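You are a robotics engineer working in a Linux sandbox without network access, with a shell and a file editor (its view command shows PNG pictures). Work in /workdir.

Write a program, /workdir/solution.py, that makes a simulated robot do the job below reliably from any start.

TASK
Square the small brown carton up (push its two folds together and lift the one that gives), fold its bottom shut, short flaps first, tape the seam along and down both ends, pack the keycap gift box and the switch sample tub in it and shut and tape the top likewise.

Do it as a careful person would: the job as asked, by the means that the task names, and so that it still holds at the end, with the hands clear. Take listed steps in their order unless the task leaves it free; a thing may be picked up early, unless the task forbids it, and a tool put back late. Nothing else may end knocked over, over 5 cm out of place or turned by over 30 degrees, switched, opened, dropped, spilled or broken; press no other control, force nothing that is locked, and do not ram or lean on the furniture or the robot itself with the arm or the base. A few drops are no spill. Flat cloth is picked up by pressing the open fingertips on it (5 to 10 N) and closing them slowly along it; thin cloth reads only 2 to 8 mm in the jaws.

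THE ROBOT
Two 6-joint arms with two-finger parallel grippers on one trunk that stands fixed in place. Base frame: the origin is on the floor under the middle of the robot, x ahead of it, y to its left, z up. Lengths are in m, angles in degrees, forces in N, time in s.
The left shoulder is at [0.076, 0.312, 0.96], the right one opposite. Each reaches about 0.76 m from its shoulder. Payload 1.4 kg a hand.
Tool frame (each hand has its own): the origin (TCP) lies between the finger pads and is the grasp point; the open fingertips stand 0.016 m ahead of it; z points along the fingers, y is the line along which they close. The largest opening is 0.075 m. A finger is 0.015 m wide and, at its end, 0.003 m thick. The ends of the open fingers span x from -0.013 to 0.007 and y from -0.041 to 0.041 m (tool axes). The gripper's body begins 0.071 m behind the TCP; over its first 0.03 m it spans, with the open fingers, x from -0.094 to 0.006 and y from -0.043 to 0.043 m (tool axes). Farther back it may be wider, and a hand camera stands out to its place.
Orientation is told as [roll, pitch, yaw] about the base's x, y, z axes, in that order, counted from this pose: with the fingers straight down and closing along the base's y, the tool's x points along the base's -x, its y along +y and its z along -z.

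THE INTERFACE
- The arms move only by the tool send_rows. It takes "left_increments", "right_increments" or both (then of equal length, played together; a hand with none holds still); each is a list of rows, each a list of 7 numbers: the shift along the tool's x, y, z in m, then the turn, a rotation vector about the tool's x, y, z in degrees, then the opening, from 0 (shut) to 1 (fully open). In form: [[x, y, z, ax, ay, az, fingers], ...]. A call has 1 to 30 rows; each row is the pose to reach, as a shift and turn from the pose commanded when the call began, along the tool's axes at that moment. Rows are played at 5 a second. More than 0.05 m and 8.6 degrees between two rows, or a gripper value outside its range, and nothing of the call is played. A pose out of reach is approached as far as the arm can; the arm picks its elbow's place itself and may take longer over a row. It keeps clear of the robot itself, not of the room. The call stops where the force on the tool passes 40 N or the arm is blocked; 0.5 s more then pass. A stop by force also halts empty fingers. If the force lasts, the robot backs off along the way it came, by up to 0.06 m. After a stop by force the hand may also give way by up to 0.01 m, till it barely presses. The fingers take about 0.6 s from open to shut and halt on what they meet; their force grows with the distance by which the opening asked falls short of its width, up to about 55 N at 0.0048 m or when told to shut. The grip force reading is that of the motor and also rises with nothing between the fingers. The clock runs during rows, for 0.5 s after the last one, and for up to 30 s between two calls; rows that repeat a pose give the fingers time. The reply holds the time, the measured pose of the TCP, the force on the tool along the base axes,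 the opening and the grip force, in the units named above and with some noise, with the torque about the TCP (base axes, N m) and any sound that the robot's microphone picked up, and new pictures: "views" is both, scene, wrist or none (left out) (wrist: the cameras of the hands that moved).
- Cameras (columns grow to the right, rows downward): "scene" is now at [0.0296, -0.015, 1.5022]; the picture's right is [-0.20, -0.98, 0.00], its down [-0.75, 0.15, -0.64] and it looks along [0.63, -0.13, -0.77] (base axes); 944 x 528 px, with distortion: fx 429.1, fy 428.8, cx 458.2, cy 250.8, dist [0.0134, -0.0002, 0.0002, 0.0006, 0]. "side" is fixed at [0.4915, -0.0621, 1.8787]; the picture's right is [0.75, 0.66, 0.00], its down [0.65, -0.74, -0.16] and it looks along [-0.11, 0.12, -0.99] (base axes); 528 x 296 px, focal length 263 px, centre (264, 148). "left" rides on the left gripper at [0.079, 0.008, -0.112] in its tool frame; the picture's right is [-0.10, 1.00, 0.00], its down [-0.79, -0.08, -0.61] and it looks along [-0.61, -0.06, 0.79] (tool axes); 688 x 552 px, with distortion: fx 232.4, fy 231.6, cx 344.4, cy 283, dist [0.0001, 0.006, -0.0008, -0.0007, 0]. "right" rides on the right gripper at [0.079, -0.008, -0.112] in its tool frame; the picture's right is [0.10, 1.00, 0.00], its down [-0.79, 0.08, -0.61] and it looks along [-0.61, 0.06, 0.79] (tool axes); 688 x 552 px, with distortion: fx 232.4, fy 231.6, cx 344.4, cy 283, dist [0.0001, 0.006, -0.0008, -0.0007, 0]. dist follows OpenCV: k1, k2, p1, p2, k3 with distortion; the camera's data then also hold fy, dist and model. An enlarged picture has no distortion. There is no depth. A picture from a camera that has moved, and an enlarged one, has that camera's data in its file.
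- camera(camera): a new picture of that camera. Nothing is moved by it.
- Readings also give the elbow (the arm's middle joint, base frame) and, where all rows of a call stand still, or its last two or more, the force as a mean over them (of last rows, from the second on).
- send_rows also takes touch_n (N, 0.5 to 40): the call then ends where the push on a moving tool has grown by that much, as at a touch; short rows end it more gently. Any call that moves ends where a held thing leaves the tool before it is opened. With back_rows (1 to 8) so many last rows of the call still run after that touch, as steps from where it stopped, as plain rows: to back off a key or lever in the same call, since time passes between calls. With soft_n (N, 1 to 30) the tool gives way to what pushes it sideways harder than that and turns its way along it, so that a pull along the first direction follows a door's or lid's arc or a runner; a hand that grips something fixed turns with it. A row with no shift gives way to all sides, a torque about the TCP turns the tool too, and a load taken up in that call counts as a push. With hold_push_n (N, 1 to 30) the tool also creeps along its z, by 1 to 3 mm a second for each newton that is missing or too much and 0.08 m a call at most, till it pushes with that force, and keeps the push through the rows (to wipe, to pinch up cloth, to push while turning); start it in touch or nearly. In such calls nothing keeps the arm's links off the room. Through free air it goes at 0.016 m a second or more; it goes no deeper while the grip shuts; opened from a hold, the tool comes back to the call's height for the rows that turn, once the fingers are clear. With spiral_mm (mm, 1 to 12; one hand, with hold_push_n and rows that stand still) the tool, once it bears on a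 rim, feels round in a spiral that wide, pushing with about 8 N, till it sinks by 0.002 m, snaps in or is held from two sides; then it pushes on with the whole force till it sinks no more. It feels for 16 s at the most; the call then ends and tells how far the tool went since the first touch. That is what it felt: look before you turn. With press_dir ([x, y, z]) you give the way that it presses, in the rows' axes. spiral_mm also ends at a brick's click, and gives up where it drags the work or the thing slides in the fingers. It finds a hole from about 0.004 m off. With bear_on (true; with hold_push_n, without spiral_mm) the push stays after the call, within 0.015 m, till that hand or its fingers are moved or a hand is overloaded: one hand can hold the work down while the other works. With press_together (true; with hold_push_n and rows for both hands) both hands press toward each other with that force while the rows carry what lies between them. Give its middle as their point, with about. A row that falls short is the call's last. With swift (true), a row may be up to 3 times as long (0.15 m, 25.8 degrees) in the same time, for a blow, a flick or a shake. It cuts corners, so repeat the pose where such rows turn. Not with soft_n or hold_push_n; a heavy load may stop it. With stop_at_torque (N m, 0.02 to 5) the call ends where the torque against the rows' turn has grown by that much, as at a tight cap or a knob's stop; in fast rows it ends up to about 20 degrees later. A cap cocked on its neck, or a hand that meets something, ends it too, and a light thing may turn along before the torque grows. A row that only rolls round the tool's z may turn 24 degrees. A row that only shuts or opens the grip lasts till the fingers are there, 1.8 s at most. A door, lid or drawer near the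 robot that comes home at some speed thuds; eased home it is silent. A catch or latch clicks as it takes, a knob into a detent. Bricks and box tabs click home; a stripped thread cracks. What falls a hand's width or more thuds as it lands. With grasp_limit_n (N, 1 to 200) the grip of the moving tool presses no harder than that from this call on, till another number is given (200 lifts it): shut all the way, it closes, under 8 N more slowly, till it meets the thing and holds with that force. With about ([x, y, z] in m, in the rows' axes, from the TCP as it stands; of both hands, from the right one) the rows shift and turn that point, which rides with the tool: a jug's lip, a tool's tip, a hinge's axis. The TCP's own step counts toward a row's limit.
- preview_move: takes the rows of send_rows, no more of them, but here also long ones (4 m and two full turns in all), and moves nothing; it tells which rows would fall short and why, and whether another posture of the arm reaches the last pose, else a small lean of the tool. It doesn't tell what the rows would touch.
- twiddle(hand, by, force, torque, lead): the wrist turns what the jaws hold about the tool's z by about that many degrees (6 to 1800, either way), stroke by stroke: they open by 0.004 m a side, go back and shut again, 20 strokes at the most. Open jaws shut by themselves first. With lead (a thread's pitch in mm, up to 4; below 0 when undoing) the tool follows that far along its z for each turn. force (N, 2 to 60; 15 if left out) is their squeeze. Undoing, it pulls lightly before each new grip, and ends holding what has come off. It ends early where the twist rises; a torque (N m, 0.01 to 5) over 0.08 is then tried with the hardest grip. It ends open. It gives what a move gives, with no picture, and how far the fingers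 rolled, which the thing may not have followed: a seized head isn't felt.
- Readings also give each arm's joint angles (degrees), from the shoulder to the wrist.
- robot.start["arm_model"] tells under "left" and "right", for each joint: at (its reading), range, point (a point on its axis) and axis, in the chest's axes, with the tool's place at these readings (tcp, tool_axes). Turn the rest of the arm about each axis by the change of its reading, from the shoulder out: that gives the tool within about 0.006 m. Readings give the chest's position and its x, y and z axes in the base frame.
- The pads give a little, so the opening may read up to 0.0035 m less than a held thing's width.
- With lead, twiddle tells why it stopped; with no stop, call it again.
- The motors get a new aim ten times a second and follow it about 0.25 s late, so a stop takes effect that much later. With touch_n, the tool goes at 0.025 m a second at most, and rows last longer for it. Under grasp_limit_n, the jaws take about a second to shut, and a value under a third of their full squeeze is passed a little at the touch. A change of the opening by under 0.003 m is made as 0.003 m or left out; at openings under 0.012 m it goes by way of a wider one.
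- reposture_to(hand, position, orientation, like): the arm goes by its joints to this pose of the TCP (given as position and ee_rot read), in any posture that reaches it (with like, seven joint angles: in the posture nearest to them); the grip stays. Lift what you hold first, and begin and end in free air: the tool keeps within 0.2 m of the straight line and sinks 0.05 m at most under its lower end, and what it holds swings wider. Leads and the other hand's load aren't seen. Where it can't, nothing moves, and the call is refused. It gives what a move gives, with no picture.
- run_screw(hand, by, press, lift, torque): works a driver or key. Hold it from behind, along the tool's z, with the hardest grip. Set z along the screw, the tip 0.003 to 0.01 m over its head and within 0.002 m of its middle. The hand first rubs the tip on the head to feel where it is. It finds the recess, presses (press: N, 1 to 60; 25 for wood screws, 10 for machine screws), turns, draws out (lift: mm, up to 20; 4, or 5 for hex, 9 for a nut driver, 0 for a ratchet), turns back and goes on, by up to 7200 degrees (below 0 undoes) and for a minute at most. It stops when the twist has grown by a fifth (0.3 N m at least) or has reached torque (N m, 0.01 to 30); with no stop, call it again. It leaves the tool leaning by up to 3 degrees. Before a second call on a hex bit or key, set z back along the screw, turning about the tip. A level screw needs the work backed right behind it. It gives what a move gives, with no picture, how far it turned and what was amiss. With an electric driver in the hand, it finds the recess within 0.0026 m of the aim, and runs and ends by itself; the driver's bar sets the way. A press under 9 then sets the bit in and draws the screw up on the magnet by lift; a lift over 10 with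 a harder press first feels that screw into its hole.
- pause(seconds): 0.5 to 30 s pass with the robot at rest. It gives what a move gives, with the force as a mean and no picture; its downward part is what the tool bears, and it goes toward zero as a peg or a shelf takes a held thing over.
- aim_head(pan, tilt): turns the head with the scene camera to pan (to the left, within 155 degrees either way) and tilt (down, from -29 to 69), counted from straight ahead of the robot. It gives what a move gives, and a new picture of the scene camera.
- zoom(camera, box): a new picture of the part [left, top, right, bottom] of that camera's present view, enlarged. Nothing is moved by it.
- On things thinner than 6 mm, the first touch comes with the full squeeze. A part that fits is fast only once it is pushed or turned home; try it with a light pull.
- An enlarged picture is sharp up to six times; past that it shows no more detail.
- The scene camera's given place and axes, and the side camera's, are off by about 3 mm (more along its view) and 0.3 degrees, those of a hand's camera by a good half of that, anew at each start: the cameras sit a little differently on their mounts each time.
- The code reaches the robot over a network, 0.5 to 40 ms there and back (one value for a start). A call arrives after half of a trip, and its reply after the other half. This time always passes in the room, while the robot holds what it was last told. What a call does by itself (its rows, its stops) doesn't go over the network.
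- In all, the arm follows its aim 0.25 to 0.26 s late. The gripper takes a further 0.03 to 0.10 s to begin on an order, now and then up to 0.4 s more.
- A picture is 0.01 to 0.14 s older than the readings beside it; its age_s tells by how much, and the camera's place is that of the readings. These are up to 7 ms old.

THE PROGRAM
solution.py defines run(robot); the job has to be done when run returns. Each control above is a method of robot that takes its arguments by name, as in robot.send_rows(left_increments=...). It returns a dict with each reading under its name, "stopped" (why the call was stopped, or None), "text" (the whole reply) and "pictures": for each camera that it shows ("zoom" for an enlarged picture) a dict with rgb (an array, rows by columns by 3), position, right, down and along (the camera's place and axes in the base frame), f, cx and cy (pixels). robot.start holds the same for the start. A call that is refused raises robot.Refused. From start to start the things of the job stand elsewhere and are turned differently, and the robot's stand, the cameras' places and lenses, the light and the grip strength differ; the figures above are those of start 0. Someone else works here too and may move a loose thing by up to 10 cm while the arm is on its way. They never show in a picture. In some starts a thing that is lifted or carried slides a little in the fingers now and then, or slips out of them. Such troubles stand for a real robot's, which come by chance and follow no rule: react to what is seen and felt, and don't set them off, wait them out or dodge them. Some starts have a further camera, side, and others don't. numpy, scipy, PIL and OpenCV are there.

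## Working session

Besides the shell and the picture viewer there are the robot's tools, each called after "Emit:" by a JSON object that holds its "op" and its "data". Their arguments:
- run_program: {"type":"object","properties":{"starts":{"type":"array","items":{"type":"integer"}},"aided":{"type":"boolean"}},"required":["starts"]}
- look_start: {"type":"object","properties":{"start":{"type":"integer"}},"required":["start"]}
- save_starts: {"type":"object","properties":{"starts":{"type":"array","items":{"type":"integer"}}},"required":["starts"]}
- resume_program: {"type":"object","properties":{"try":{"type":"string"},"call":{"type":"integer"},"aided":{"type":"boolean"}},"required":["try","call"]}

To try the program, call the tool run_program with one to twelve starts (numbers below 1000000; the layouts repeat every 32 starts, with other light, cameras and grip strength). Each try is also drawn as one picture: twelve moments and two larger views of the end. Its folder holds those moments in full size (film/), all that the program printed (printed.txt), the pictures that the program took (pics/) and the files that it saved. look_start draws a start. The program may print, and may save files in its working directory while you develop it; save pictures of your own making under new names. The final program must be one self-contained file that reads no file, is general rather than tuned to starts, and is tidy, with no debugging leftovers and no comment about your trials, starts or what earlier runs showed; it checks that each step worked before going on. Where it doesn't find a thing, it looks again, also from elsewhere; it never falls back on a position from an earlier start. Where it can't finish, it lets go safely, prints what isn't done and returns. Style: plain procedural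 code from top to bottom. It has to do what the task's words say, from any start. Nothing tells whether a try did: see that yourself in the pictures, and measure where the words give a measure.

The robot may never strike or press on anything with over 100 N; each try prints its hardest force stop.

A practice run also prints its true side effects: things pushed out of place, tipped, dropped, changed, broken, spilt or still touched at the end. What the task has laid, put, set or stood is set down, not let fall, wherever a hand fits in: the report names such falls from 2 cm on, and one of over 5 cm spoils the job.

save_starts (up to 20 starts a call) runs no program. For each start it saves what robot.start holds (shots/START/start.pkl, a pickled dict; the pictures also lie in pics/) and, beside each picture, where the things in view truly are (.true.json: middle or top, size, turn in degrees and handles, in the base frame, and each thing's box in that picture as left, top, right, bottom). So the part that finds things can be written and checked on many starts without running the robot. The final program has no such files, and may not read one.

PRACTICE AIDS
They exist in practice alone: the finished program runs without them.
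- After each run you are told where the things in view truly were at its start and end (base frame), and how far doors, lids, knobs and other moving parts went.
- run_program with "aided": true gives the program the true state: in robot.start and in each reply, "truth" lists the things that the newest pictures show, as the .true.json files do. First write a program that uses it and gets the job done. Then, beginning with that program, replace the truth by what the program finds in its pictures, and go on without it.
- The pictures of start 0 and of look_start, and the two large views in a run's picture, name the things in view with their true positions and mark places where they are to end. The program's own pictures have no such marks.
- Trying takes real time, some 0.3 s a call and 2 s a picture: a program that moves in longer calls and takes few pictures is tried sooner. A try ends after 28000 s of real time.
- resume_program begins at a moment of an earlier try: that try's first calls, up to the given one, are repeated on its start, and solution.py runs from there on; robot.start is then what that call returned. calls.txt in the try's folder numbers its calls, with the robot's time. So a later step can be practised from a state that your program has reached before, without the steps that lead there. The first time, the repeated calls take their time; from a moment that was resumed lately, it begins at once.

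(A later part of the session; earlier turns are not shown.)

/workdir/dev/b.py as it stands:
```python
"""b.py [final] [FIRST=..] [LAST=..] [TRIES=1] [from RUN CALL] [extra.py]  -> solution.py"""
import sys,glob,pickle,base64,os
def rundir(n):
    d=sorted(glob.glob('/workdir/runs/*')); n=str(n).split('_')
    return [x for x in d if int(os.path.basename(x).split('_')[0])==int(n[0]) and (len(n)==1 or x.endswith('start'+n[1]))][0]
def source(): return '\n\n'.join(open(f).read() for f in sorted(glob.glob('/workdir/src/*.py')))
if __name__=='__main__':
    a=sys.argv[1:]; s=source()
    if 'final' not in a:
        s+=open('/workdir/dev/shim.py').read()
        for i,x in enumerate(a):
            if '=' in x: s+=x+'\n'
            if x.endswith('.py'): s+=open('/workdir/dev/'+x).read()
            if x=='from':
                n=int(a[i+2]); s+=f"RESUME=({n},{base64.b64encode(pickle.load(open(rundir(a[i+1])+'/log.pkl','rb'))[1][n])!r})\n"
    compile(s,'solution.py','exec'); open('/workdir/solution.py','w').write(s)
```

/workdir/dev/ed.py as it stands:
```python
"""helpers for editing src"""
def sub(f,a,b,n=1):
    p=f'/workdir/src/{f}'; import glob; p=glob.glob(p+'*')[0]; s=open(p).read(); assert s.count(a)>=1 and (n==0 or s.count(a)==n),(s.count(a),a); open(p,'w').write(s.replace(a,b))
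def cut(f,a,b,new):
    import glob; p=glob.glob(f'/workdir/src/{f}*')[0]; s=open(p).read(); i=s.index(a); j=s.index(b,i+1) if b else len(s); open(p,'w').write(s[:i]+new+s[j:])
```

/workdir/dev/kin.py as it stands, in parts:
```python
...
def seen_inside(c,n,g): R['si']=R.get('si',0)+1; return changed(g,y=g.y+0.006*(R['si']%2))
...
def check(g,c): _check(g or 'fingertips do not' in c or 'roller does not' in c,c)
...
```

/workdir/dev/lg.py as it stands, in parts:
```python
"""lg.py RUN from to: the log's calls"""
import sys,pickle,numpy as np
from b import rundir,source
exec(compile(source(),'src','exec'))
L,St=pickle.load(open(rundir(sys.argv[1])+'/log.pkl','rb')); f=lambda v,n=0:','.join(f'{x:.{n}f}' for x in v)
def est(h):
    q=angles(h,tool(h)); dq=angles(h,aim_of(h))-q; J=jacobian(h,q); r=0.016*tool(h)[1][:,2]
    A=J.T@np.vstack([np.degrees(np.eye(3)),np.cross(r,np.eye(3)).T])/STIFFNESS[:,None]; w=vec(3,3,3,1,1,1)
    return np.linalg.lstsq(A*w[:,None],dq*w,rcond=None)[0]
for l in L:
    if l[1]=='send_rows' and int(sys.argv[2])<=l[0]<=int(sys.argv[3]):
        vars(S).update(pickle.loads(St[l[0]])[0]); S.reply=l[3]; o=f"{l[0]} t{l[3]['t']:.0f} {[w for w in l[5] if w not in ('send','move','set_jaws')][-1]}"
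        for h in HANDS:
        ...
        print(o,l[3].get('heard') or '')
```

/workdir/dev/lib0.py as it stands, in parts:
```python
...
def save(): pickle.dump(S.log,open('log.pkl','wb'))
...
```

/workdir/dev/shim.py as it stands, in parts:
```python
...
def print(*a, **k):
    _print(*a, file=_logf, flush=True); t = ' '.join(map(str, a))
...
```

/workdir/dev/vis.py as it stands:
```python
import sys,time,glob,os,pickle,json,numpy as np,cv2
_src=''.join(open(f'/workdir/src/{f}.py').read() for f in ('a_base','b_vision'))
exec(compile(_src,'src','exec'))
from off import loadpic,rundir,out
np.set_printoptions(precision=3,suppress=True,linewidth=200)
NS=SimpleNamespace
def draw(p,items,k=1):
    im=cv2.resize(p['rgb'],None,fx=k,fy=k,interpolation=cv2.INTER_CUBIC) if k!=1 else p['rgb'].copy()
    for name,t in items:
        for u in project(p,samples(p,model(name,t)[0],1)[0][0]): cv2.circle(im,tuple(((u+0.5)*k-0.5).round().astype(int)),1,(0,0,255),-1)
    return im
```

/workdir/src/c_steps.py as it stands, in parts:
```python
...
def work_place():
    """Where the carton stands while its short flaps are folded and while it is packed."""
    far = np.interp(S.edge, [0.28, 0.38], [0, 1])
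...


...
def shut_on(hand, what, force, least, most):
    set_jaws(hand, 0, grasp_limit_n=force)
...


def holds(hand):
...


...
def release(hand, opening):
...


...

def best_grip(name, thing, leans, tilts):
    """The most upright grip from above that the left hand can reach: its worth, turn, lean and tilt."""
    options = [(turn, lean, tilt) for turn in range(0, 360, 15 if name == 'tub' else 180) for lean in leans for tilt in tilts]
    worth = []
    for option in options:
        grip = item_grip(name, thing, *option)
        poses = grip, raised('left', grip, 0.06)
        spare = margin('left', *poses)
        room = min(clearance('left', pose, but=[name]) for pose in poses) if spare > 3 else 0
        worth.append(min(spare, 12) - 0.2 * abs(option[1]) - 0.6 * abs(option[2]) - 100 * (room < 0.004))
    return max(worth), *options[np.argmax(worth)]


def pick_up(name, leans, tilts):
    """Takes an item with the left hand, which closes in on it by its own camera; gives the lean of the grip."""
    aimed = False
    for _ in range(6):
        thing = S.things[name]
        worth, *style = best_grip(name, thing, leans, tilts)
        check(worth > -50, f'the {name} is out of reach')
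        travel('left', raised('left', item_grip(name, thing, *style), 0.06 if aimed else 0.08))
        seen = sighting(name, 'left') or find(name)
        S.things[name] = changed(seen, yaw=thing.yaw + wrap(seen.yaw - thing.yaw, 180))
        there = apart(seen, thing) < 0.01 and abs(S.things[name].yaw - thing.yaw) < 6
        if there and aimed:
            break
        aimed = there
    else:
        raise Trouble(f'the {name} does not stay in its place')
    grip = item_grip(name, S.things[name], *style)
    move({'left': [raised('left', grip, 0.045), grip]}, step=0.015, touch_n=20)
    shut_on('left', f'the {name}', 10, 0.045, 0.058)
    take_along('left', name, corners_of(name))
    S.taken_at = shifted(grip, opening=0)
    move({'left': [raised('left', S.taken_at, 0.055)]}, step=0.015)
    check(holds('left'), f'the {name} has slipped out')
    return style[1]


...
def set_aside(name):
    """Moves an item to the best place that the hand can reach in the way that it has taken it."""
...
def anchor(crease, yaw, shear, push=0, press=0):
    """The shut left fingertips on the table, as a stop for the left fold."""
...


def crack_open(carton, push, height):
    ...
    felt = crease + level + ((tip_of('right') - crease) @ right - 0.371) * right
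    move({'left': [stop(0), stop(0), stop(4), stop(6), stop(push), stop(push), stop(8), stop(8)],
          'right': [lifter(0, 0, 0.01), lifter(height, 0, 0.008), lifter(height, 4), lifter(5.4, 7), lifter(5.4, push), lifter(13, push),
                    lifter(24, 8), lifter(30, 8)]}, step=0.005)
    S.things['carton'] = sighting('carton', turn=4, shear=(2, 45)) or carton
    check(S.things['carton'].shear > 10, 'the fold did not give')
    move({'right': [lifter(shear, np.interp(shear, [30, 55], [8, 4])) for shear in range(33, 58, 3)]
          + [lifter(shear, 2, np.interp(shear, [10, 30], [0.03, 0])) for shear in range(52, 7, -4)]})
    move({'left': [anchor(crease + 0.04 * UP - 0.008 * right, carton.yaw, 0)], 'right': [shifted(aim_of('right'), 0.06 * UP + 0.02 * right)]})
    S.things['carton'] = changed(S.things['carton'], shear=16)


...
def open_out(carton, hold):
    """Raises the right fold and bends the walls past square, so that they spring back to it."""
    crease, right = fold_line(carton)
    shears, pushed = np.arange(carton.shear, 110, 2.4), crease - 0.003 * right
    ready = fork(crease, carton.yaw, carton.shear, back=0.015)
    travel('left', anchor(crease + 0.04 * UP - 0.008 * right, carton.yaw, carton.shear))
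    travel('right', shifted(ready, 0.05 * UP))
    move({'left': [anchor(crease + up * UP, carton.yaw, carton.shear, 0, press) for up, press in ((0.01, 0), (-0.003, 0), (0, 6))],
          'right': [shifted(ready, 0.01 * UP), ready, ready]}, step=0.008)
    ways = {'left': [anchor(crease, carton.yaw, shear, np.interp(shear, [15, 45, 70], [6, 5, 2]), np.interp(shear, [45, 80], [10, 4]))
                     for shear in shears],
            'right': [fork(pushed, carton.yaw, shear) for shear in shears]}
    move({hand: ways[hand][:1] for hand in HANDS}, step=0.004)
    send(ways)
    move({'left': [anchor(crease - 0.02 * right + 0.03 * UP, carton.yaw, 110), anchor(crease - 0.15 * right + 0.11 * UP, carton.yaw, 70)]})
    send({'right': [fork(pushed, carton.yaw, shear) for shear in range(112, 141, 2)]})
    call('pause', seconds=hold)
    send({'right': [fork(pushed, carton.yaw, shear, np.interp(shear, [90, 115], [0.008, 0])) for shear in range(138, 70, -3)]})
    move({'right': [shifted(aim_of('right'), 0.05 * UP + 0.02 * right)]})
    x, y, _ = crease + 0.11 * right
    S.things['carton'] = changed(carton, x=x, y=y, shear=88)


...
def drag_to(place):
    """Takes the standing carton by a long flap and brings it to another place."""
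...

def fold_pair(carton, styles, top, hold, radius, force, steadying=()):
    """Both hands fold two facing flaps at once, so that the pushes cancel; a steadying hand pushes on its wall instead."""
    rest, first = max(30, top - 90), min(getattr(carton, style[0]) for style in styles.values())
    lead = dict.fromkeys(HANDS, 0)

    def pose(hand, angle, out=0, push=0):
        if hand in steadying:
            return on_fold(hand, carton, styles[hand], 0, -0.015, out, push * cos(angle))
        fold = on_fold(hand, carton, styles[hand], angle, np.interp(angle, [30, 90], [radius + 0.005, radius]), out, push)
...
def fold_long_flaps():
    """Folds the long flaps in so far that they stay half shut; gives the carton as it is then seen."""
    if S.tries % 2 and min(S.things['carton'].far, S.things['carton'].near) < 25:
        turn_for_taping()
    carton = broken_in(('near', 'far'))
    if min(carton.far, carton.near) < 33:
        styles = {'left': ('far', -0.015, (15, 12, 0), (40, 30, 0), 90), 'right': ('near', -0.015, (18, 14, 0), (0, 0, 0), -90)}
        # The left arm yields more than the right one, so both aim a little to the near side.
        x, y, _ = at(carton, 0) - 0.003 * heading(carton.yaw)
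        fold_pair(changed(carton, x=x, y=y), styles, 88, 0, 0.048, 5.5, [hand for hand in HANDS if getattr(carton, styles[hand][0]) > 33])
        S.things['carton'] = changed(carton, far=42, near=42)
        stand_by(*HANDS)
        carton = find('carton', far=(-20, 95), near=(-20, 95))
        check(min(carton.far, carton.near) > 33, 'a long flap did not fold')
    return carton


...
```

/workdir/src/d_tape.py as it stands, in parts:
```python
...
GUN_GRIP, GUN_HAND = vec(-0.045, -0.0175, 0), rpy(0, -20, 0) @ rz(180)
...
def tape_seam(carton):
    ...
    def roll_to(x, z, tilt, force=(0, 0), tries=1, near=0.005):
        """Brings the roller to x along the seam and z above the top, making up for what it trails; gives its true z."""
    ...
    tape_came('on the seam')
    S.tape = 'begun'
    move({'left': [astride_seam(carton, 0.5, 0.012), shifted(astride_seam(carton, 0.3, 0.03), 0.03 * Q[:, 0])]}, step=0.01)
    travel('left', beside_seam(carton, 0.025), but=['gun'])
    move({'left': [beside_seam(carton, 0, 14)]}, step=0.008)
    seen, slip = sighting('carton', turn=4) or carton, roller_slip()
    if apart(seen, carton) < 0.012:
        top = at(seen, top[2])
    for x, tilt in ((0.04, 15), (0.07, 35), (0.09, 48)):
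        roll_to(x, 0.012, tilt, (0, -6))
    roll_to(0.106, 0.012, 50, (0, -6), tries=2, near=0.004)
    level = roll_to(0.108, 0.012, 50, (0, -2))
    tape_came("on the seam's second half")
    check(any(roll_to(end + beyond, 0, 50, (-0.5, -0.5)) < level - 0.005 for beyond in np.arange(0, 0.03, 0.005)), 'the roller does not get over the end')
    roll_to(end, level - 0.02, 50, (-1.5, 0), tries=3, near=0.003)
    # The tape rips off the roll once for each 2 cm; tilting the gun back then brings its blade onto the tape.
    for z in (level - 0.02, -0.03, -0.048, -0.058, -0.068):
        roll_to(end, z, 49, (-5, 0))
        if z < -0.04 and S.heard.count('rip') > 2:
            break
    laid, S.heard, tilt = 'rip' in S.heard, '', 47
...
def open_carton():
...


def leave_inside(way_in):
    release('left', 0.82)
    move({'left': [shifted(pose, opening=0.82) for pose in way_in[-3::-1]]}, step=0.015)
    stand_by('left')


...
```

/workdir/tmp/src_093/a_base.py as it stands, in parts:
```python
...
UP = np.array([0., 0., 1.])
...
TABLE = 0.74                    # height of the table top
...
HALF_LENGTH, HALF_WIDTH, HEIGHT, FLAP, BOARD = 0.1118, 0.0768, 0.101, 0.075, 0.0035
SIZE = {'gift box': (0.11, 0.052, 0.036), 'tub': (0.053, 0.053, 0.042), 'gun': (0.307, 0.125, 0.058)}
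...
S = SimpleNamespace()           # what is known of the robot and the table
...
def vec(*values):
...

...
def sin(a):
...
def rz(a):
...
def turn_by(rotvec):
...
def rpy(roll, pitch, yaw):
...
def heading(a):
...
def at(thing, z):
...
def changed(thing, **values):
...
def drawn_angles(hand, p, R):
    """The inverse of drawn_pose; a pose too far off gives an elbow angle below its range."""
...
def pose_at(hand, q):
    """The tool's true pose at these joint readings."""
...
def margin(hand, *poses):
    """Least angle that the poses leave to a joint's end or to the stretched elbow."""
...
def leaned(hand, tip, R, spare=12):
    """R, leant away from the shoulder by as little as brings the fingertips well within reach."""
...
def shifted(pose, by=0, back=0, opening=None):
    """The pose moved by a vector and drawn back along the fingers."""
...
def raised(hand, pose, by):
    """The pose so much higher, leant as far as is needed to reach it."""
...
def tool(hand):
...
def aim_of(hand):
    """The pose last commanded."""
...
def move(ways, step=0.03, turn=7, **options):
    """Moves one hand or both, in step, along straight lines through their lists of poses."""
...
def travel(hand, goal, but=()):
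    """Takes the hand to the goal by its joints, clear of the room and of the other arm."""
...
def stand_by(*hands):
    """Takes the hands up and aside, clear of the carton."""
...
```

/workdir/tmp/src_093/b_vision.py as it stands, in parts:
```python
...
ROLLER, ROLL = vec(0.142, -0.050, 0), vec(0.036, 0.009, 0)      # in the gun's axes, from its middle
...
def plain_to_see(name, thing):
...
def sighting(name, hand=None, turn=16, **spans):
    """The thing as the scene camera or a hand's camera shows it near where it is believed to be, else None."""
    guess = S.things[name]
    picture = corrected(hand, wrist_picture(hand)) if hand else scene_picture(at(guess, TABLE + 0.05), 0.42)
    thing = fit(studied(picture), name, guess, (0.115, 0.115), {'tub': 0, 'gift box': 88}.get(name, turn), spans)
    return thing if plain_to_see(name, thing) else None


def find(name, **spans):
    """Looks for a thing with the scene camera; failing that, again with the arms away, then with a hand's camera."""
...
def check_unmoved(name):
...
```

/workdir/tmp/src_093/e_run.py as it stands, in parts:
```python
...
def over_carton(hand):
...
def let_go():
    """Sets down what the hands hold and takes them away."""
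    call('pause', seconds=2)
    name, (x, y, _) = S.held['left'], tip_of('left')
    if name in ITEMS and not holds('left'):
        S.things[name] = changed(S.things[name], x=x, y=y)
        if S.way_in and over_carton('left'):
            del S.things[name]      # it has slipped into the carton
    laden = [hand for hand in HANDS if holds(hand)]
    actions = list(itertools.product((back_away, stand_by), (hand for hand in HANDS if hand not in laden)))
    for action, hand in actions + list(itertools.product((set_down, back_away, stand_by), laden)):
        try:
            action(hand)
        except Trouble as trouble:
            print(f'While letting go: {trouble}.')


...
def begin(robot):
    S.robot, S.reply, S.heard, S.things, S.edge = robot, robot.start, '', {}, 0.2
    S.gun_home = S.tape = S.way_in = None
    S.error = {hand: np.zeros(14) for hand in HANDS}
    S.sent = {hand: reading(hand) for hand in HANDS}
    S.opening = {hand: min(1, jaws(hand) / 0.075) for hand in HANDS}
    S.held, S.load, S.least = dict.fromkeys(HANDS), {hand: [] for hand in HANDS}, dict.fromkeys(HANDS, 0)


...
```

```bash
cd /workdir/dev; cat refit.py; python3 refit.py 99_103:466 99_103:468 99_103:472 99_103:427 99_103:429 99_103:425
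```

```text
"""refit.py RUN CALL...: fits again offline with the present code and draws the result"""
from vis import *
from b import rundir
def case(run,n):
    d=rundir(run); L=pickle.load(open(d+'/log.pkl','rb'))[0]; l=[l for l in L if l[0]==n and l[1]=='fit'][0]; S.edge=l[9]
    calls=[x for x in L if x[1] in('zoom','camera','aim_head')]; fs=sorted(f for f in glob.glob(d+'/pics/*.png') if not os.path.basename(f).startswith('000'))
    p=loadpic(fs[len(fs)-len(calls)+[x[0] for x in calls].index(n)][:-4]); p.update(l[8]); p['shown']=cv2.imdecode(l[7],0)
    return p,l
if __name__=='__main__':
    ims=[]
    for a in sys.argv[1:]:
        run,n=a.split(':'); p,l=case(run,int(n)); t0=time.time(); t=fit(studied(p),l[2],l[3],(0.115,0.115),{'tub':0,'gift box':88}.get(l[2],16),l[5])
        print(a,{k:round(float(v),3) for k,v in vars(t).items() if k not in('lying','sealed') and v},round(time.time()-t0,1))
        p['rgb']=(p['rgb']*(0.6+0.4*p['shown'][...,None])).astype(np.uint8); im=draw(p,[(l[2],t)]); u=project(p,at(t,0.8)).astype(int); h=220 if l[2]=='carton' else 150
        im=cv2.copyMakeBorder(im,400,400,400,400,0); u=np.clip(u,0,900)+400; ims.append(cv2.resize(im[u[1]-int(h*.8):u[1]+int(h*.8),u[0]-h:u[0]+h],(440,352)))
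    while len(ims)%3 and len(ims)>3: ims.append(0*ims[0])
    out(np.vstack([np.hstack(ims[i:i+3]) for i in range(0,len(ims),3)]))
99_103:466 {'x': 0.553, 'y': 0.213, 'score': 78.938, 'in_view': 0.53, 'edges': 0.801, 'colour': 0.86} 0.2
99_103:468 {'x': 0.541, 'y': 0.211, 'score': 170.268, 'in_view': 0.741, 'edges': 0.952, 'colour': 0.972} 0.1
99_103:472 {'x': 0.55, 'y': 0.213, 'score': 81.63, 'in_view': 0.442, 'edges': 0.948, 'colour': 0.88} 0.1
99_103:427 {'x': 0.569, 'y': 0.267, 'score': 142.237, 'in_view': 0.681, 'edges': 0.847, 'colour': 0.992} 0.1
99_103:429 {'x': 0.563, 'y': 0.267, 'score': 139.138, 'in_view': 0.593, 'edges': 0.942, 'colour': 0.991} 0.1
99_103:425 {'x': 0.566, 'y': 0.268, 'score': 106.15, 'in_view': 0.559, 'edges': 0.907, 'colour': 0.988} 0.1
```

View /workdir/tmp/m.jpg

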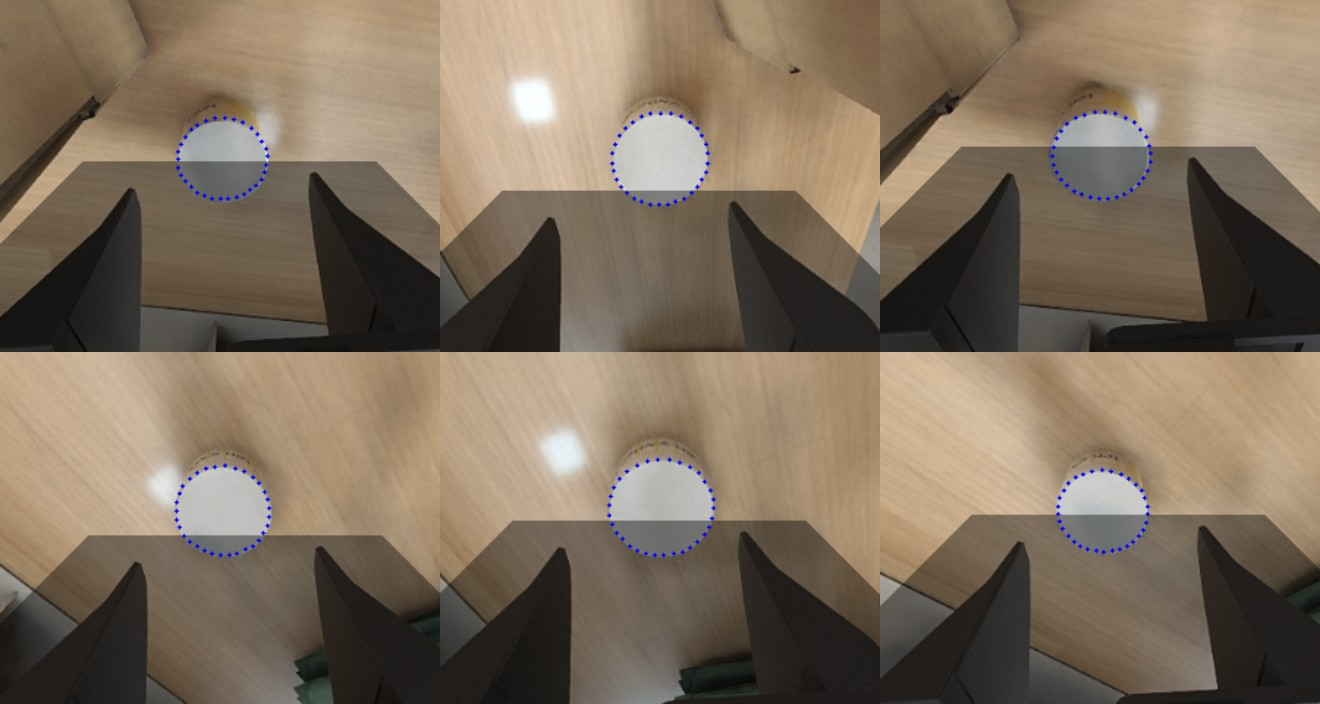

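```bash
cd /workdir/dev; cat > slips.py <<'E'
"""slips.py: all calls where a held thing left the hand"""
import sys,glob,pickle,numpy as np
from b import source
exec(compile(source(),'src','exec'))
n=0
for d in sorted(glob.glob('../runs/0[789]*')+glob.glob('../runs/1*')):
    try: L,St=pickle.load(open(d+'/log.pkl','rb'))
    except Exception: continue
    C=[l for l in L if l[1]!='fit']; n+= len(C)>300 and C[0][0]<5
    for i,l in enumerate(C):
        r=l[3]
        if r.get('stopped') and 'force on the tool' not in r['stopped'] or 'thud' in str(r.get('heard')):
            h='right' if 'right_increments' in l[2] else 'left'
            after=[t for m in C[i:i+40] for t in m[3].get('truth') or [] if 'gun' in t['name']]
            print(d[8:],l[0],[w for w in l[5] if w not in('send','move')][-2:],h,len(l[2].get(h+'_increments',[])),str(r.get('stopped'))[:70],r.get('heard'),np.round(r[h+'_position'],2),[(t['centre'],t['yaw'],t['tilt']) for t in after[-1:]] if h=='right' else '')
print(n)
E
python3 slips.py | cut -c1-280
```

```text
081_start29 46 ['make_room', 'pick_up'] left 4 stopped in row 4 (left hand): the held thing left the tool; the comman None [0.44 0.09 0.82] 
081_start3 235 ['lay_gun_down', 'travel'] right 30 stopped in row 14 (right hand): the held thing left the tool; the comm snap, thud [ 0.51 -0.3   1.08] [([0.458, -0.446, 0.767], 125.0, 176)]
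081_start6 219 ['shut_and_tape', 'take_gun'] right 7 stopped in row 7 (right hand): the held thing left the tool; the comma None [ 0.46 -0.63  0.85] [([0.495, -0.629, 0.769], 48.0, 0)]
099_start101 239 ['tape_seam', 'travel'] right 30 stopped in row 17 (right hand): the held thing left the tool; the comm thud [ 0.55 -0.42  1.05] [([0.691, -0.403, 0.771], 110.0, 3)]
099_start108 49 ['put_down', 'travel'] left 19 stopped in row 19 (left hand): the held thing left the tool; the comma None [0.4  0.26 0.82] 
099_start108 415 ['pack', 'pick_up'] left 4 stopped in row 4 (left hand): the held thing left the tool; the comman None [0.4  0.26 0.82] 
43
```

```bash
cd /workdir/dev; ls ../runs/099_start101/film; python3 - <<'E'
from PIL import Image
im=Image.open('/workdir/runs/099_start101/film.png'); print(im.size); w,h=im.size
im.crop((0,int(h*0.6),w,h)).convert('RGB').save('/workdir/tmp/m.jpg')
E
```

```text
00_0s.png
01_26s.png
02_51s.png
03_79s.png
04_102s.png
05_133s.png
06_167s.png
07_211s.png
08_272s.png
09_352s.png
10_439s.png
11_523s.png
(1280, 1000)
```

View /workdir/tmp/m.jpg

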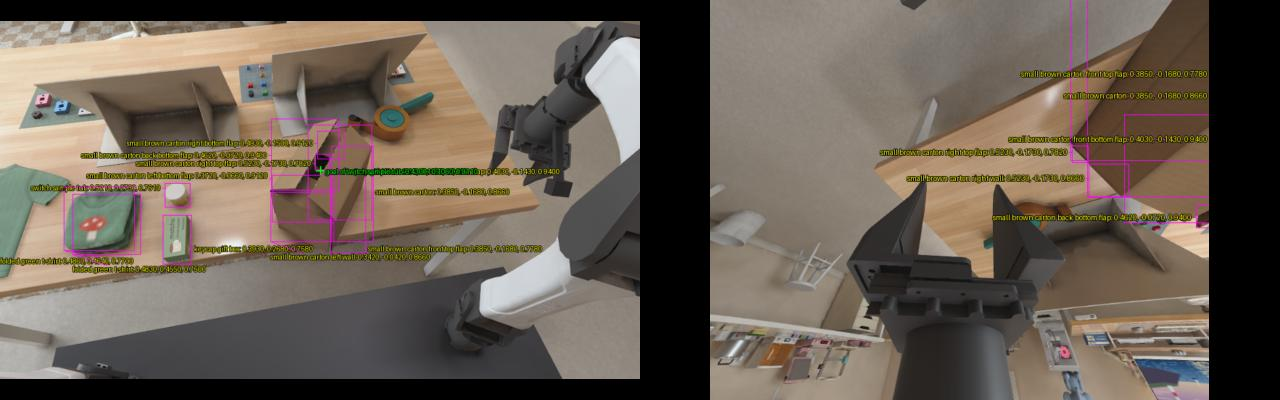

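```bash
cd /workdir/dev; cp -r ../src ../tmp/src_099; cat > e_.py <<'E'
from ed import *
cut('d','def leave_inside(',None,'''def way_inside(carton, name, spot, lean, dodge=0):
    """Poses that take an item down to a spot of the carton's floor; the hand leans to pass between the flaps, and dodges what is inside."""
    place = at(carton, TABLE + 2 * BOARD + SIZE[name][2] - 0.012 + 0.026 * abs(sin(lean))) + rz(carton.yaw) @ spot

    def plan(turn):
        R = turn_by(-lean * heading(carton.yaw + 90)) @ rpy(0, 0, carton.yaw + turn)
        points = {back: place - back * R[:, 2] + dodge * (back < 0.04) * heading(carton.yaw) for back in (0.19, 0.12, 0.05, 0.03, 0.01, 0)}
        return [(p, leaned('left', p + 0.016 * R[:, 2], R, 10 + 40 * back), 0) for back, p in points.items()]

    return max(plan(90), plan(-90), key=lambda poses: margin('left', *poses))


def leave_inside(way):
    release('left', 0.82)
    move({'left': [shifted(pose, opening=0.82) for pose in way[-3::-1]]}, step=0.015)
    stand_by('left')


def pack(name, spot, lean, dodge=0):
    drag_to(work_place())
    carton = open_carton()
    upright = (0, -4, 4), (0,) if name == 'tub' else (0, -4, 4)
    if best_grip(name, find(name), *upright)[0] < -50:
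        set_aside(name)
    pick_up(name, *upright)
    way = way_inside(carton, name, spot, lean, dodge)
    travel('left', way[0], but=[name])
    check_unmoved('carton')
    move({'left': way[1:-1]}, step=0.012)
    move({'left': way[-1:]}, step=0.004)
    check(holds('left'), f'the {name} has slipped out')
    check(tool('left')[0][2] < way[-1][0][2] + 0.01, f'the {name} does not go down')
    del S.things[name]
    leave_inside(way)


def pack_gift_box():
    """The gift box has to lie midway between the end walls, or a short flap can't swing past it."""
    spot = vec(0.035, 0.001, 0)
    if 'gift box' in S.things:
        pack('gift box', spot, 12)
    for shifts in range(3):
        carton = open_carton()
        x, y, _ = at(carton, 0) + rz(carton.yaw) @ spot
        box = seen_inside(carton, 'gift box', SimpleNamespace(x=x, y=y, yaw=carton.yaw + 90))
        check(box or S.tries > 1, 'the gift box is not to be seen in the carton')
        short, miss, _ = vec(x - box.x, y - box.y, 0) @ rz(carton.yaw) if box else 0 * UP
        if short < 0.005 and abs(miss) < 0.0035 + 0.001 * shifts or shifts + S.tries > 2:
            return
        way = [shifted(pose, opening=0.9) for pose in way_inside(carton, 'gift box', spot + vec(min(0.003, 0.001 - short), 0, 0), 12)]
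        travel('left', way[0])
        move({'left': way[1:-3]}, step=0.015)
        move({'left': way[-3:]}, step=0.006, touch_n=20)
        shut_on('left', 'the gift box', 10, 0.045, 0.06)
        way = way_inside(carton, 'gift box', spot + vec(0.002, np.clip(miss, -0.012, 0.012), 0), 12)
        move({'left': [shifted(way[-1], 0.004 * UP), way[-1]]}, step=0.003)
        leave_inside(way)


def pack_tub():
    if 'tub' in S.things:
        pack('tub', vec(-0.028 - 0.003 * S.tries, 0, 0), -3, -0.006)
''')
sub('e','''        if S.way_in and over_carton('left'):''','''        if S.things['carton'].sealed and not S.things['carton'].lying and over_carton('left'):''')
sub('e','S.gun_home = S.tape = S.way_in = None','S.gun_home = S.tape = None')
sub('c','''def best_grip(name, thing, leans, tilts):
    """The most upright grip from above that the left hand can reach: its worth, turn, lean and tilt."""''','''def best_grip(name, thing, leans, tilts, present=()):
    """The most upright grip from above that the left hand can reach, or rather its present one: worth, turn, lean and tilt."""''')
sub('c','''- 0.6 * abs(option[2]) - 100 * (room < 0.004))''','''- 0.6 * abs(option[2]) + 8 * (option == tuple(present)) - 100 * (room < 0.004))''')
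sub('c','''    aimed = False
    for _ in range(6):
        thing = S.things[name]
        worth, *style = best_grip(name, thing, leans, tilts)''','''    aimed, style = False, ()
    for _ in range(6):
        thing = S.things[name]
        worth, *style = best_grip(name, thing, leans, tilts, style)''')
sub('b','''    return thing if plain_to_see(name, thing) else None


def recognise''','''    return thing if plain_to_see(name, thing) or thing.in_view > 0.25 and thing.edges > 0.8 else None


def recognise''')
E
python3 e_.py; python3 lg.py 99_102 88 100 | cut -c1-200;  grep -n -B8 -A6 "cannot reach" ../runs/099_start102/log.txt | cut -c1-150; grep -n -B6 -A4 "cannot reach" ../runs/093_start60/log.txt | cut -c1-150
```

```text
89 t154 crack_open | l n2 tip 474,29,756 d -0,1,1 F -0,-0,2 E 0.0,-1.3,-1.5 o0.0 | r n2 tip 508,-369,754 d -1,-1,-1 F -4,1,1 E -0.1,0.1,0.6 o0.0 
90 t156 crack_open | l n9 tip 473,30,736 d 3,-12,14 F -3,1,8 E 0.2,0.8,-5.9 o0.0 | r n9 tip 511,-368,738 d 0,-0,1 F -4,0,0 E 0.2,-0.1,-0.7 o0.0 
91 t158 crack_open | l n8 tip 473,27,736 d -1,-6,12 F -0,4,9 E 0.6,-1.3,-6.5 o0.0 | r n8 tip 507,-340,739 d 1,-6,-2 F 3,-3,-1 E 0.3,1.4,0.8 o0.0 
92 t165 crack_open | l n30 tip 471,25,737 d -7,9,6 F 2,12,15 E 1.3,-8.2,-9.3 o0.0 | r n30 tip 502,-326,792 d 8,-42,-13 F 8,-16,4 E -0.8,12.1,-0.3 o0.0 
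93 t167 crack_open | l n7 tip 472,26,737 d -4,0,9 F -3,9,12 E 0.9,-4.3,-7.7 o0.0 | r n7 tip 502,-317,817 d 4,-27,-8 F 2,-9,2 E -0.1,7.3,0.9 o0.0 
95 t172 crack_open | r n21 tip 506,-361,765 d -1,-1,1 F -0,1,0 E -0.2,0.7,-0.5 o0.0 
97 t176 back_away | l n3 tip 472,41,757 d -2,-1,-1 F 4,-1,-2 E 0.3,1.4,1.1 o0.0 
98 t177 back_away | l n3 tip 472,58,786 d -0,0,-2 F 3,-1,-2 E 0.1,0.8,1.1 o0.0 
99 t178 back_away | r n3 tip 507,-370,798 d -1,-1,-0 F -8,2,0 E 0.3,0.4,0.1 o0.0 
100 t180 back_away | r n3 tip 509,-378,830 d -1,0,-2 F -7,2,0 E 0.1,-0.4,1.5 o0.0 
22-[74] tub 562,264 y0 v1.01 e.96 c.98 T 563,267,761 y87
23-== 2 [74] t119 squaring the carton up
24-[75] carton 511,-163 y16 s2 v1.00 e.61 c.92 T 514,-161,742 y17 Kw=178 lw=2
25-[76] carton 511,-163 y16 v1.00 e.61 c.92 T 514,-161,742 y17 Kw=178 lw=2
26-[79] carton 511,-163 y16 v.78 e.58 c.91 T 514,-161,742 y17 Kw=178 lw=2
27-[85] carton 491,-163 y5 v1.00 e.60 c.92 T 495,-162,742 y5 Kw=178 lw=2
28-[88] carton 492,-163 y5 v1.00 e.59 c.90 T 495,-162,742 y5 Kw=178 lw=2
29-[94] carton 489,-146 y5 s30 v.98 e.60 c.85 T 493,-145,742 y5 Kw=150 lw=30
30:While squaring the carton up: the right hand cannot reach.
31-[103] carton 490,-153 y5 s18 v1.00 e.60 c.88 T 493,-151,742 y5 Kw=162 lw=18
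32-[117] carton 481,-73 y5 s93 v1.00 e.60 c.85 T 483,-72,742 y6 Kw=87 lw=93 rw=93
33-== 3 [117] t240 standing the carton bottom up
34-[118] tub 562,264 y0 v1.01 e.98 c.98 T 563,267,761 y87
35-[119] gift box 444,264 y1 v1.00 e.88 c.70 T 445,265,758 y-179
36-[120] tub 562,264 y0 v1.01 e.96 c.98 T 563,267,761 y87
23-[74] carton 531,-171 y22 s2 v1.00 e.56 c.89 T 529,-172,742 y22 Kw=178 lw=2
24-[75] carton 530,-171 y22 v1.00 e.58 c.89 T 529,-172,742 y22 Kw=178 lw=2
25-[78] carton 531,-171 y22 v.76 e.51 c.86 T 529,-172,742 y22 Kw=178 lw=2
26-[84] carton 504,-168 y9 v1.00 e.55 c.88 T 501,-169,742 y9 Kw=178 lw=2
27-[87] carton 504,-168 y9 v.99 e.54 c.88 T 501,-169,742 y9 Kw=178 lw=2
28-[93] carton 501,-151 y9 s31 v.97 e.56 c.83 T 499,-153,742 y9 Kw=148 lw=32
29:While squaring the carton up: the right hand cannot reach.
30-[102] carton 502,-159 y9 s17 v1.00 e.58 c.86 T 500,-162,742 y9 Kw=163 lw=17
31-[116] carton 487,-80 y9 s93 v1.00 e.63 c.83 T 484,-83,742 y9 Kw=87 lw=93 rw=93
32-== 3 [116] t239 standing the carton bottom up
33-[117] tub 567,265 y0 v1.01 e.94 c.92 T 567,263,761 y76
```

```bash
cd /workdir/dev; cat > e_.py <<'E'
from ed import *
sub('c',"""    move({'left': [anchor(crease + 0.04 * UP - 0.008 * right, carton.yaw, 0)], 'right': [shifted(aim_of('right'), 0.06 * UP + 0.02 * right)]})""",
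"""    move({'left': [anchor(crease + 0.04 * UP - 0.008 * right, carton.yaw, 0)],
          'right': [raised('right', shifted(aim_of('right'), 0.02 * right), 0.06)]})""")
sub('c',"""travel('right', shifted(ready, 0.05 * UP))""","""travel('right', raised('right', ready, 0.05))""")
sub('c',"""move({'right': [shifted(aim_of('right'), 0.05 * UP + 0.02 * right)]})""","""move({'right': [raised('right', shifted(aim_of('right'), 0.02 * right), 0.05)]})""")
E
python3 e_.py; cat track.py; python3 track.py 99_108 | head -90; cat ../runs/099_start108/printed.txt | cut -c1-200
```

```text
"""track.py RUN_START...: estimated roller x,z (mm) in the second half of each taping"""
import sys,pickle,numpy as np
from b import rundir,source
exec(compile(source(),'src','exec'))
for n in sys.argv[1:]:
    L,St=pickle.load(open(rundir(n)+'/log.pkl','rb')); o={}
    for l in L:
        if l[1]=='send_rows' and 'roll_to' in l[5]:
            d,step,_=pickle.loads(St[l[0]]); vars(S).update(d); S.reply=l[3]; c=S.things['carton']
            p,R=tool('right'); x,y,z=1000*rz(c.yaw+90).T@(p+R@GUN_HAND.T@(ROLLER-GUN_GRIP)-at(c,hinge(c,'far')[0][2]+0.002)); h=str(l[3].get('heard'))
            if x>60 or o.get(step): o[step]=o.get(step,'')+f" {x:.0f},{z:.0f}"+'r'*h.count('rip')+'S'*h.count('snap')
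    for k,v in o.items(): print(n,k,v)
99_108 7  78,15r 97,14r 121,10r 126,-5 123,6 124,3 128,6 135,5 142,4 148,5 153,4 -139,25 -137,-51 -125,-56 -125,-20r -128,-9r -120,17 -100,13 -92,11r -42,11r -1,11r 44,11rr 74,11r 90,11r 109,10r 115,11 125,0 122,-7 117,-7r 118,-28r 118,-46r 118,-55S 119,-54 141,-61
99_108 14  76,16r 97,14r 113,15r 117,16 133,4 130,-2 125,-2r 126,-25r 126,-42r 125,-52rSS 126,-51 146,-53
(1:49) While making room: a move was stopped (stopped in row 19 (left hand): the held thing left the tool; the commanded pose is now the measured one).
(7:270) While shutting and taping the bottom: the roller does not get over the end.
(10:415) While packing the gift box: a move was stopped (stopped in row 4 (left hand): the held thing left the tool; the commanded pose is now the measured one).
(12:484) ! in carton gift box [ 44.  -2. -27.] y2 n484 tub [-25.  -5. -27.] y-2 n484 Kbf=90 fbf=90 lbf=90 rbf=90 ltf=93 rtf=92 Kw=93 lw=87 rw=87
(16:596) == END [596] t1155
```

```bash
cd /workdir/dev; python3 track.py 99_10{0,2,3,4,5,6,7,9} 99_11{0,1} 93_5{7,8,9} 93_6{0,2,3} 93_88 | cut -c1-140
```

```text
99_100 7  68,9r 87,10r 105,10r 107,11 124,0 118,-6 115,-9r 115,-28r 116,-47r 115,-56S 117,-57 138,-62
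99_100 14  76,9r 93,9r 110,9r 117,10 129,-1 124,-7 124,-9 119,-9r 120,-29r 120,-48r 120,-58rSS 122,-59 146,-60
99_102 7  68,7r 86,7r 103,7r 108,8 122,-1 119,-8 119,-10 113,-10r 114,-30r 115,-48r 114,-58 115,-57S 138,-62
99_102 14  71,7r 90,7r 107,7r 110,9 127,-1 122,-8 122,-10 118,-11r 119,-30r 119,-48r 119,-57rS 121,-57S 142,-61
99_103 7  69,10r 90,10r 106,10r 108,13 124,1 120,-4 119,-5 116,-6r 117,-29r 117,-47r 116,-56 114,-55S 140,-61
99_104 7  69,11r 88,9r 104,10r 112,11 123,3 122,-6 123,-10 119,-7r 120,-27r 120,-46r 119,-54S 116,-53 140,-59
99_104 14  75,9r 94,9r 112,9r 119,10 130,1 128,-6 128,-10 123,-10r 124,-28r 124,-48r 124,-55rSS 126,-55 147,-58
99_105 7  69,12r 90,11r 105,11r 115,11 126,2 123,-7 119,-6r 119,-26r 119,-47r 118,-55S 118,-55 143,-57
99_105 14  77,12r 96,12r 112,12r 119,12 134,3 130,-5r 125,-5 126,-25r 126,-46r 126,-53rSS 128,-52 148,-57
99_106 7  65,9r 87,9r 107,9r 107,10 122,-0 121,-8 116,-9r 116,-29r 117,-47r 116,-57S 116,-55 138,-60
99_106 14  72,8rr 90,8r 104,7r 110,9 125,1 126,-7 126,-11 120,-10r 120,-32r 121,-49r 120,-56rSS 123,-55 141,-61
99_107 7  69,10r 87,10r 106,10r 109,11 126,-0 122,-7 118,-8r 118,-27r 119,-46r 118,-57S 120,-55 140,-58
99_107 14  70,9r 90,9r 108,9r 111,11 126,0 123,-7 120,-8r 121,-29r 121,-48r 121,-56rSS 123,-55 141,-60
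99_109 7  70,11r 92,10r 108,10r 110,11 124,0 119,-7 116,-8r 117,-28r 117,-47r 116,-57 118,-55S 141,-58
99_109 14  72,9rr 91,9r 106,9r 109,11 125,3 125,-6 122,-10r 122,-31r 123,-48r 122,-57rSS 124,-56 141,-58
99_110 7  70,11r 93,9r 108,9r 112,10 122,3 124,-7 120,-7r 120,-27r 120,-46r 120,-55S 122,-55 142,-58
99_110 14  72,9r 96,9r 111,8r 113,10 125,2 125,-6 126,-10 120,-10r 120,-29r 120,-47r 120,-56rSS 122,-55 144,-58
99_111 7  71,6r 89,6r 107,6r 108,8 124,1 122,-9 119,-9r 120,-27r 120,-46r 120,-57 117,-55S 140,-59
99_111 14  76,8rr 95,7r 112,8r 115,10 127,3 127,-4 129,-12 123,-11r 124,-27r 124,-45r 124,-56rS 125,-54S 143,-53
93_57 7  72,11r 95,9r 111,9r 113,11 125,2 124,-3 120,-4r 120,-28r 121,-46r 120,-55S 121,-54 144,-59
93_57 14  74,10r 96,9r 113,9r 117,10 130,1 128,-4 122,-5r 123,-28r 123,-47r 123,-57rSS 125,-56 147,-59
93_58 7  67,8r 86,8r 106,8r 107,9 120,1 118,-5 116,-5r 116,-30r 116,-48r 116,-57S 115,-56 137,-61
93_58 14  72,8r 93,7r 112,7r 111,7 111,9 124,1 125,-7 118,-7r 119,-30r 120,-49r 120,-57rS 121,-58S 144,-60
93_59 7  70,10r 90,9r 108,9r 111,11 124,1 122,-5 118,-6r 118,-28r 119,-49r 118,-57S 117,-56 140,-60
93_59 14  71,9r 92,9r 108,9r 109,11 126,-0 123,-5 120,-6r 120,-28r 120,-48r 120,-57rSS 122,-56 143,-58
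93_60 7  68,8r 88,8r 102,8r 107,9 124,0 119,-3 119,-5 116,-7r 117,-30r 117,-49r 117,-57S 115,-56 137,-62
93_60 14  72,6r 90,6r 106,7r 112,8 126,0 123,-3 124,-7 121,-6r 122,-34r 122,-50r 121,-58rSS 124,-57 143,-62
93_62 7  69,9r 89,9r 106,9r 107,11 119,3 121,-7 118,-9r 119,-31r 119,-49r 116,-60S 117,-58 137,-59
93_62 14  70,9rr 91,9r 106,9r 109,10 114,9 122,3 120,-0 124,-8r 119,-12 120,-32r 120,-49r 121,-60rS 122,-60S 137,-58
93_63 7  70,10r 92,10r 106,10r 110,12 126,1 121,-3 117,-2r 118,-29r 119,-47r 118,-56S 119,-55 140,-60
93_63 14  73,10r 93,9r 108,10r 112,12 130,1 125,-2 125,-4 123,-6r 123,-29r 123,-47r 123,-55rSS 124,-55 145,-58
93_88 7  67,9r 87,9r 104,8r 110,8 121,-0 119,-5r 114,-4 115,-29r 115,-48r 114,-55S 117,-56 139,-64
93_88 14  72,9r 93,9r 108,9r 118,8 127,1 124,-3 120,-2r 120,-29r 120,-47r 120,-55rSS 122,-55 144,-59
```

```bash
cd /workdir/dev; cat > e_.py <<'E'
from ed import *
sub('d',"""    for x, tilt in ((0.04, 15), (0.07, 35), (0.09, 48)):
        roll_to(x, 0.012, tilt, (0, -6))
    roll_to(0.106, 0.012, 50, (0, -6), tries=2, near=0.004)
    level = roll_to(0.108, 0.012, 50, (0, -2))
""","""    level = np.median([roll_to(x, 0.012, tilt, (0, -6)) for x, tilt in ((0.04, 15), (0.07, 35), (0.09, 48))]) + 0.001
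    roll_to(0.106, 0.012, 50, (0, -6), tries=2, near=0.004)
    roll_to(0.108, 0.012, 50, (0, -2))
""")
sub('c',"""        # The left arm yields more than the right one, so both aim a little to the near side.
        x, y, _ = at(carton, 0) - 0.003 * heading(carton.yaw)
        fold_pair(changed(carton, x=x, y=y), styles,""","""        fold_pair(carton, styles,""")
E
python3 e_.py; cat > t_.py <<'E'
import sys,glob,pickle,numpy as np
from b import source,rundir
exec(compile(source(),'src','exec'))
for r,n in (('99_101',239),('81_3',235)):
    L,St=pickle.load(open(rundir(r)+'/log.pkl','rb')); l=[l for l in L if l[0]==n and l[1]=='send_rows'][0]
    vars(S).update(pickle.loads(St[n-1])[0]); S.reply=l[3]; c=S.things['carton']; print(r,n,round(c.x,3),round(c.y,3),round(c.yaw),S.edge, l[3]['text'][-600:])
    p0,R0=S.sent['right']
    for i,row in enumerate(l[2]['right_increments']):
        if i%2: continue
        p,R=pose_at('right',drawn_angles('right',p0+R0@row[:3],R0@turn_by(row[3:6]))); G=R@GUN_HAND.T; f=lambda v:(1000*(p+G@(v-GUN_GRIP))).round()
        print(i+1,'tip',(p*1000).round(),'roll',f(ROLL),'roller',f(ROLLER),'end',f(vec(-.153,-.0175,0)),'up',G[:,2].round(2))
E
python3 t_.py
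```

```text
99_101 239 0.436 -0.112 54 0.33700000000000013 n: [0.5545, -0.4237, 1.0543]
right_ee_rot: [53.7, -15.1, -61.3]
right_wrist_force: [0.1, 0.3, -0.7]
right_torque: [-0.01, -0.01, -0.02]
right_opening: 0.0
right_grasp_force: 38.8
right_joint angles: [-27.8, 24.8, 0.0, 75.9, 34.2, 54.0, 41.2]
right_elbow: [0.1759, -0.361, 1.2]
right joints allow a turn about the tool's z of: [70.0, -160.0]
chest position: [-0.0001, 0.0002, 0.9599]
chest axes: [[1.0, 0.0, 0.0001], [0.0, 1.0, 0.0], [-0.0001, 0.0, 1.0]]
head pan, tilt: [-10.0, 57.9]
heard: thud
stopped in row 17 (right hand): the held thing left the tool; the commanded pose is now the measured one
1 tip [ 453. -606.  887.] roll [ 513. -545.  892.] roller [ 633. -549.  907.] end [ 358. -655.  877.] up [-0.12  0.04  0.99]
3 tip [ 443. -656.  946.] roll [ 506. -599.  951.] roller [ 623. -609.  982.] end [ 346. -700.  929.] up [-0.24  0.18  0.96]
5 tip [ 470. -624.  964.] roll [ 519. -555.  965.] roller [ 633. -535. 1002.] end [ 386. -690.  950.] up [-0.34  0.23  0.91]
7 tip [ 494. -591.  982.] roll [ 527. -512.  976.] roller [ 631. -464. 1016.] end [ 426. -674.  973.] up [-0.45  0.26  0.86]
9 tip [ 513. -556.  999.] roll [ 531. -474.  984.] roller [ 619. -400. 1022.] end [ 465. -652.  998.] up [-0.56  0.26  0.78]
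11 tip [ 529. -520. 1016.] roll [ 531. -439.  990.] roller [ 600. -344. 1023.] end [ 502. -624. 1025.] up [-0.67  0.24  0.7 ]
13 tip [ 542. -485. 1032.] roll [ 532. -409.  995.] roller [ 577. -299. 1018.] end [ 534. -590. 1054.] up [-0.77  0.19  0.61]
15 tip [ 553. -449. 1047.] roll [ 532. -382.  999.] roller [ 554. -263. 1009.] end [ 562. -550. 1084.] up [-0.85  0.11  0.51]
17 tip [ 560. -414. 1063.] roll [ 535. -359. 1003.] roller [ 533. -238.  998.] end [ 583. -506. 1115.] up [-0.91  0.01  0.4 ]
19 tip [ 566. -379. 1079.] roll [ 539. -338. 1009.] roller [ 518. -221.  986.] end [ 597. -458. 1146.] up [-0.95 -0.11  0.3 ]
21 tip [ 570. -345. 1095.] roll [ 547. -318. 1018.] roller [ 511. -210.  976.] end [ 603. -408. 1176.] up [-0.95 -0.24  0.2 ]
23 tip [ 572. -310. 1113.] roll [ 557. -297. 1030.] roller [ 511. -202.  969.] end [ 602. -357. 1205.] up [-0.92 -0.38  0.1 ]
25 tip [ 572. -276. 1131.] roll [ 568. -274. 1046.] roller [ 520. -195.  967.] end [ 592. -307. 1233.] up [-0.86 -0.51  0.02]
27 tip [ 569. -241. 1151.] roll [ 580. -248. 1067.] roller [ 536. -187.  972.] end [ 576. -258. 1258.] up [-0.77 -0.63 -0.05]
29 tip [ 563. -206. 1173.] roll [ 591. -219. 1093.] roller [ 557. -174.  986.] end [ 553. -212. 1280.] up [-0.66 -0.74 -0.11]
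81_3 235 0.446 -0.03 12 0.23900000000000005 ition: [0.5065, -0.2988, 1.0812]
right_ee_rot: [32.8, -37.2, -60.2]
right_wrist_force: [0.3, 0.0, 0.1]
right_torque: [-0.01, -0.03, -0.02]
right_opening: 0.0
right_grasp_force: 38.8
right_joint angles: [-0.1, 4.7, 0.0, 88.5, 39.7, 99.9, 44.5]
right_elbow: [0.1019, -0.2999, 1.2229]
right joints allow a turn about the tool's z of: [70.0, -170.0]
chest position: [0.0002, -0.0, 0.9599]
chest axes: [[1.0, 0.0, 0.0], [0.0, 1.0, 0.0], [0.0, 0.0, 1.0]]
head pan, tilt: [-9.9, 58.0]
heard: snap, thud
stopped in row 14 (right hand): the held thing left the tool; the commanded pose is now the measured one
1 tip [ 458.  -90. 1215.] roll [ 465. -115. 1134.] roller [ 460.  -56. 1028.] end [ 455.  -91. 1323.] up [-0.99 -0.14 -0.04]
3 tip [ 462. -151. 1255.] roll [ 472. -172. 1173.] roller [ 483. -107. 1072.] end [ 450. -157. 1362.] up [-0.99 -0.01 -0.11]
5 tip [ 482. -173. 1222.] roll [ 483. -187. 1138.] roller [ 491. -112. 1042.] end [ 478. -189. 1328.] up [-1.    0.07 -0.03]
7 tip [ 497. -199. 1188.] roll [ 491. -203. 1103.] roller [ 498. -119. 1016.] end [ 499. -227. 1292.] up [-0.99  0.16  0.07]
9 tip [ 508. -227. 1155.] roll [ 495. -220. 1071.] roller [ 505. -128.  994.] end [ 515. -268. 1255.] up [-0.96  0.24  0.16]
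11 tip [ 514. -257. 1123.] roll [ 497. -238. 1042.] roller [ 512. -138.  976.] end [ 523. -311. 1217.] up [-0.91  0.32  0.27]
13 tip [ 516. -289. 1093.] roll [ 496. -257. 1016.] roller [ 520. -151.  962.] end [ 523. -355. 1177.] up [-0.85  0.38  0.37]
15 tip [ 513. -320. 1063.] roll [ 494. -275.  993.] roller [ 530. -167.  952.] end [ 515. -398. 1138.] up [-0.76  0.43  0.48]
17 tip [ 506. -351. 1036.] roll [ 491. -294.  974.] roller [ 541. -187.  946.] end [ 500. -439. 1098.] up [-0.67  0.46  0.58]
19 tip [ 495. -381. 1010.] roll [ 487. -314.  957.] roller [ 552. -213.  942.] end [ 477. -475. 1060.] up [-0.56  0.47  0.68]
21 tip [ 481. -410.  985.] roll [ 483. -336.  943.] roller [ 564. -245.  939.] end [ 449. -506. 1023.] up [-0.45  0.45  0.77]
23 tip [ 464. -437.  963.] roll [ 478. -359.  932.] roller [ 573. -284.  936.] end [ 416. -530.  987.] up [-0.34  0.4   0.85]
25 tip [ 444. -462.  942.] roll [ 471. -383.  922.] roller [ 579. -329.  932.] end [ 380. -548.  955.] up [-0.25  0.32  0.91]
27 tip [ 422. -484.  923.] roll [ 463. -410.  913.] roller [ 580. -380.  926.] end [ 342. -557.  926.] up [-0.16  0.22  0.96]
29 tip [ 397. -504.  905.] roll [ 453. -439.  904.] roller [ 574. -434.  917.] end [ 305. -560.  900.] up [-0.11  0.1   0.99]
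```

```bash
cd /workdir/dev; ls ../runs/081_start3/pics | tail -22 | grep png | tr '\n' ' '; ls ../runs/099_start101/pics | tail -30 | grep png | tr '\n' ' '; cat vis.py
```

```text
209_zoom.png 213_zoom.png 215_right.png 244_zoom.png 247_zoom.png 252_zoom.png 254_right.png 282_zoom.png 286_zoom.png 289_zoom.png 291_right.png 265_zoom.png 269_zoom.png 270_zoom.png 272_right.png 274_right.png 277_right.png 287_zoom.png 290_zoom.png 292_right.png 294_zoom.png 296_zoom.png 298_right.png 300_zoom.png 303_zoom.png 305_right.png import sys,time,glob,os,pickle,json,numpy as np,cv2
_src=''.join(open(f'/workdir/src/{f}.py').read() for f in ('a_base','b_vision'))
exec(compile(_src,'src','exec'))
from off import loadpic,rundir,out
np.set_printoptions(precision=3,suppress=True,linewidth=200)
NS=SimpleNamespace
def draw(p,items,k=1):
    im=cv2.resize(p['rgb'],None,fx=k,fy=k,interpolation=cv2.INTER_CUBIC) if k!=1 else p['rgb'].copy()
    for name,t in items:
        for u in project(p,samples(p,model(name,t)[0],1)[0][0]): cv2.circle(im,tuple(((u+0.5)*k-0.5).round().astype(int)),1,(0,0,255),-1)
    return im
```

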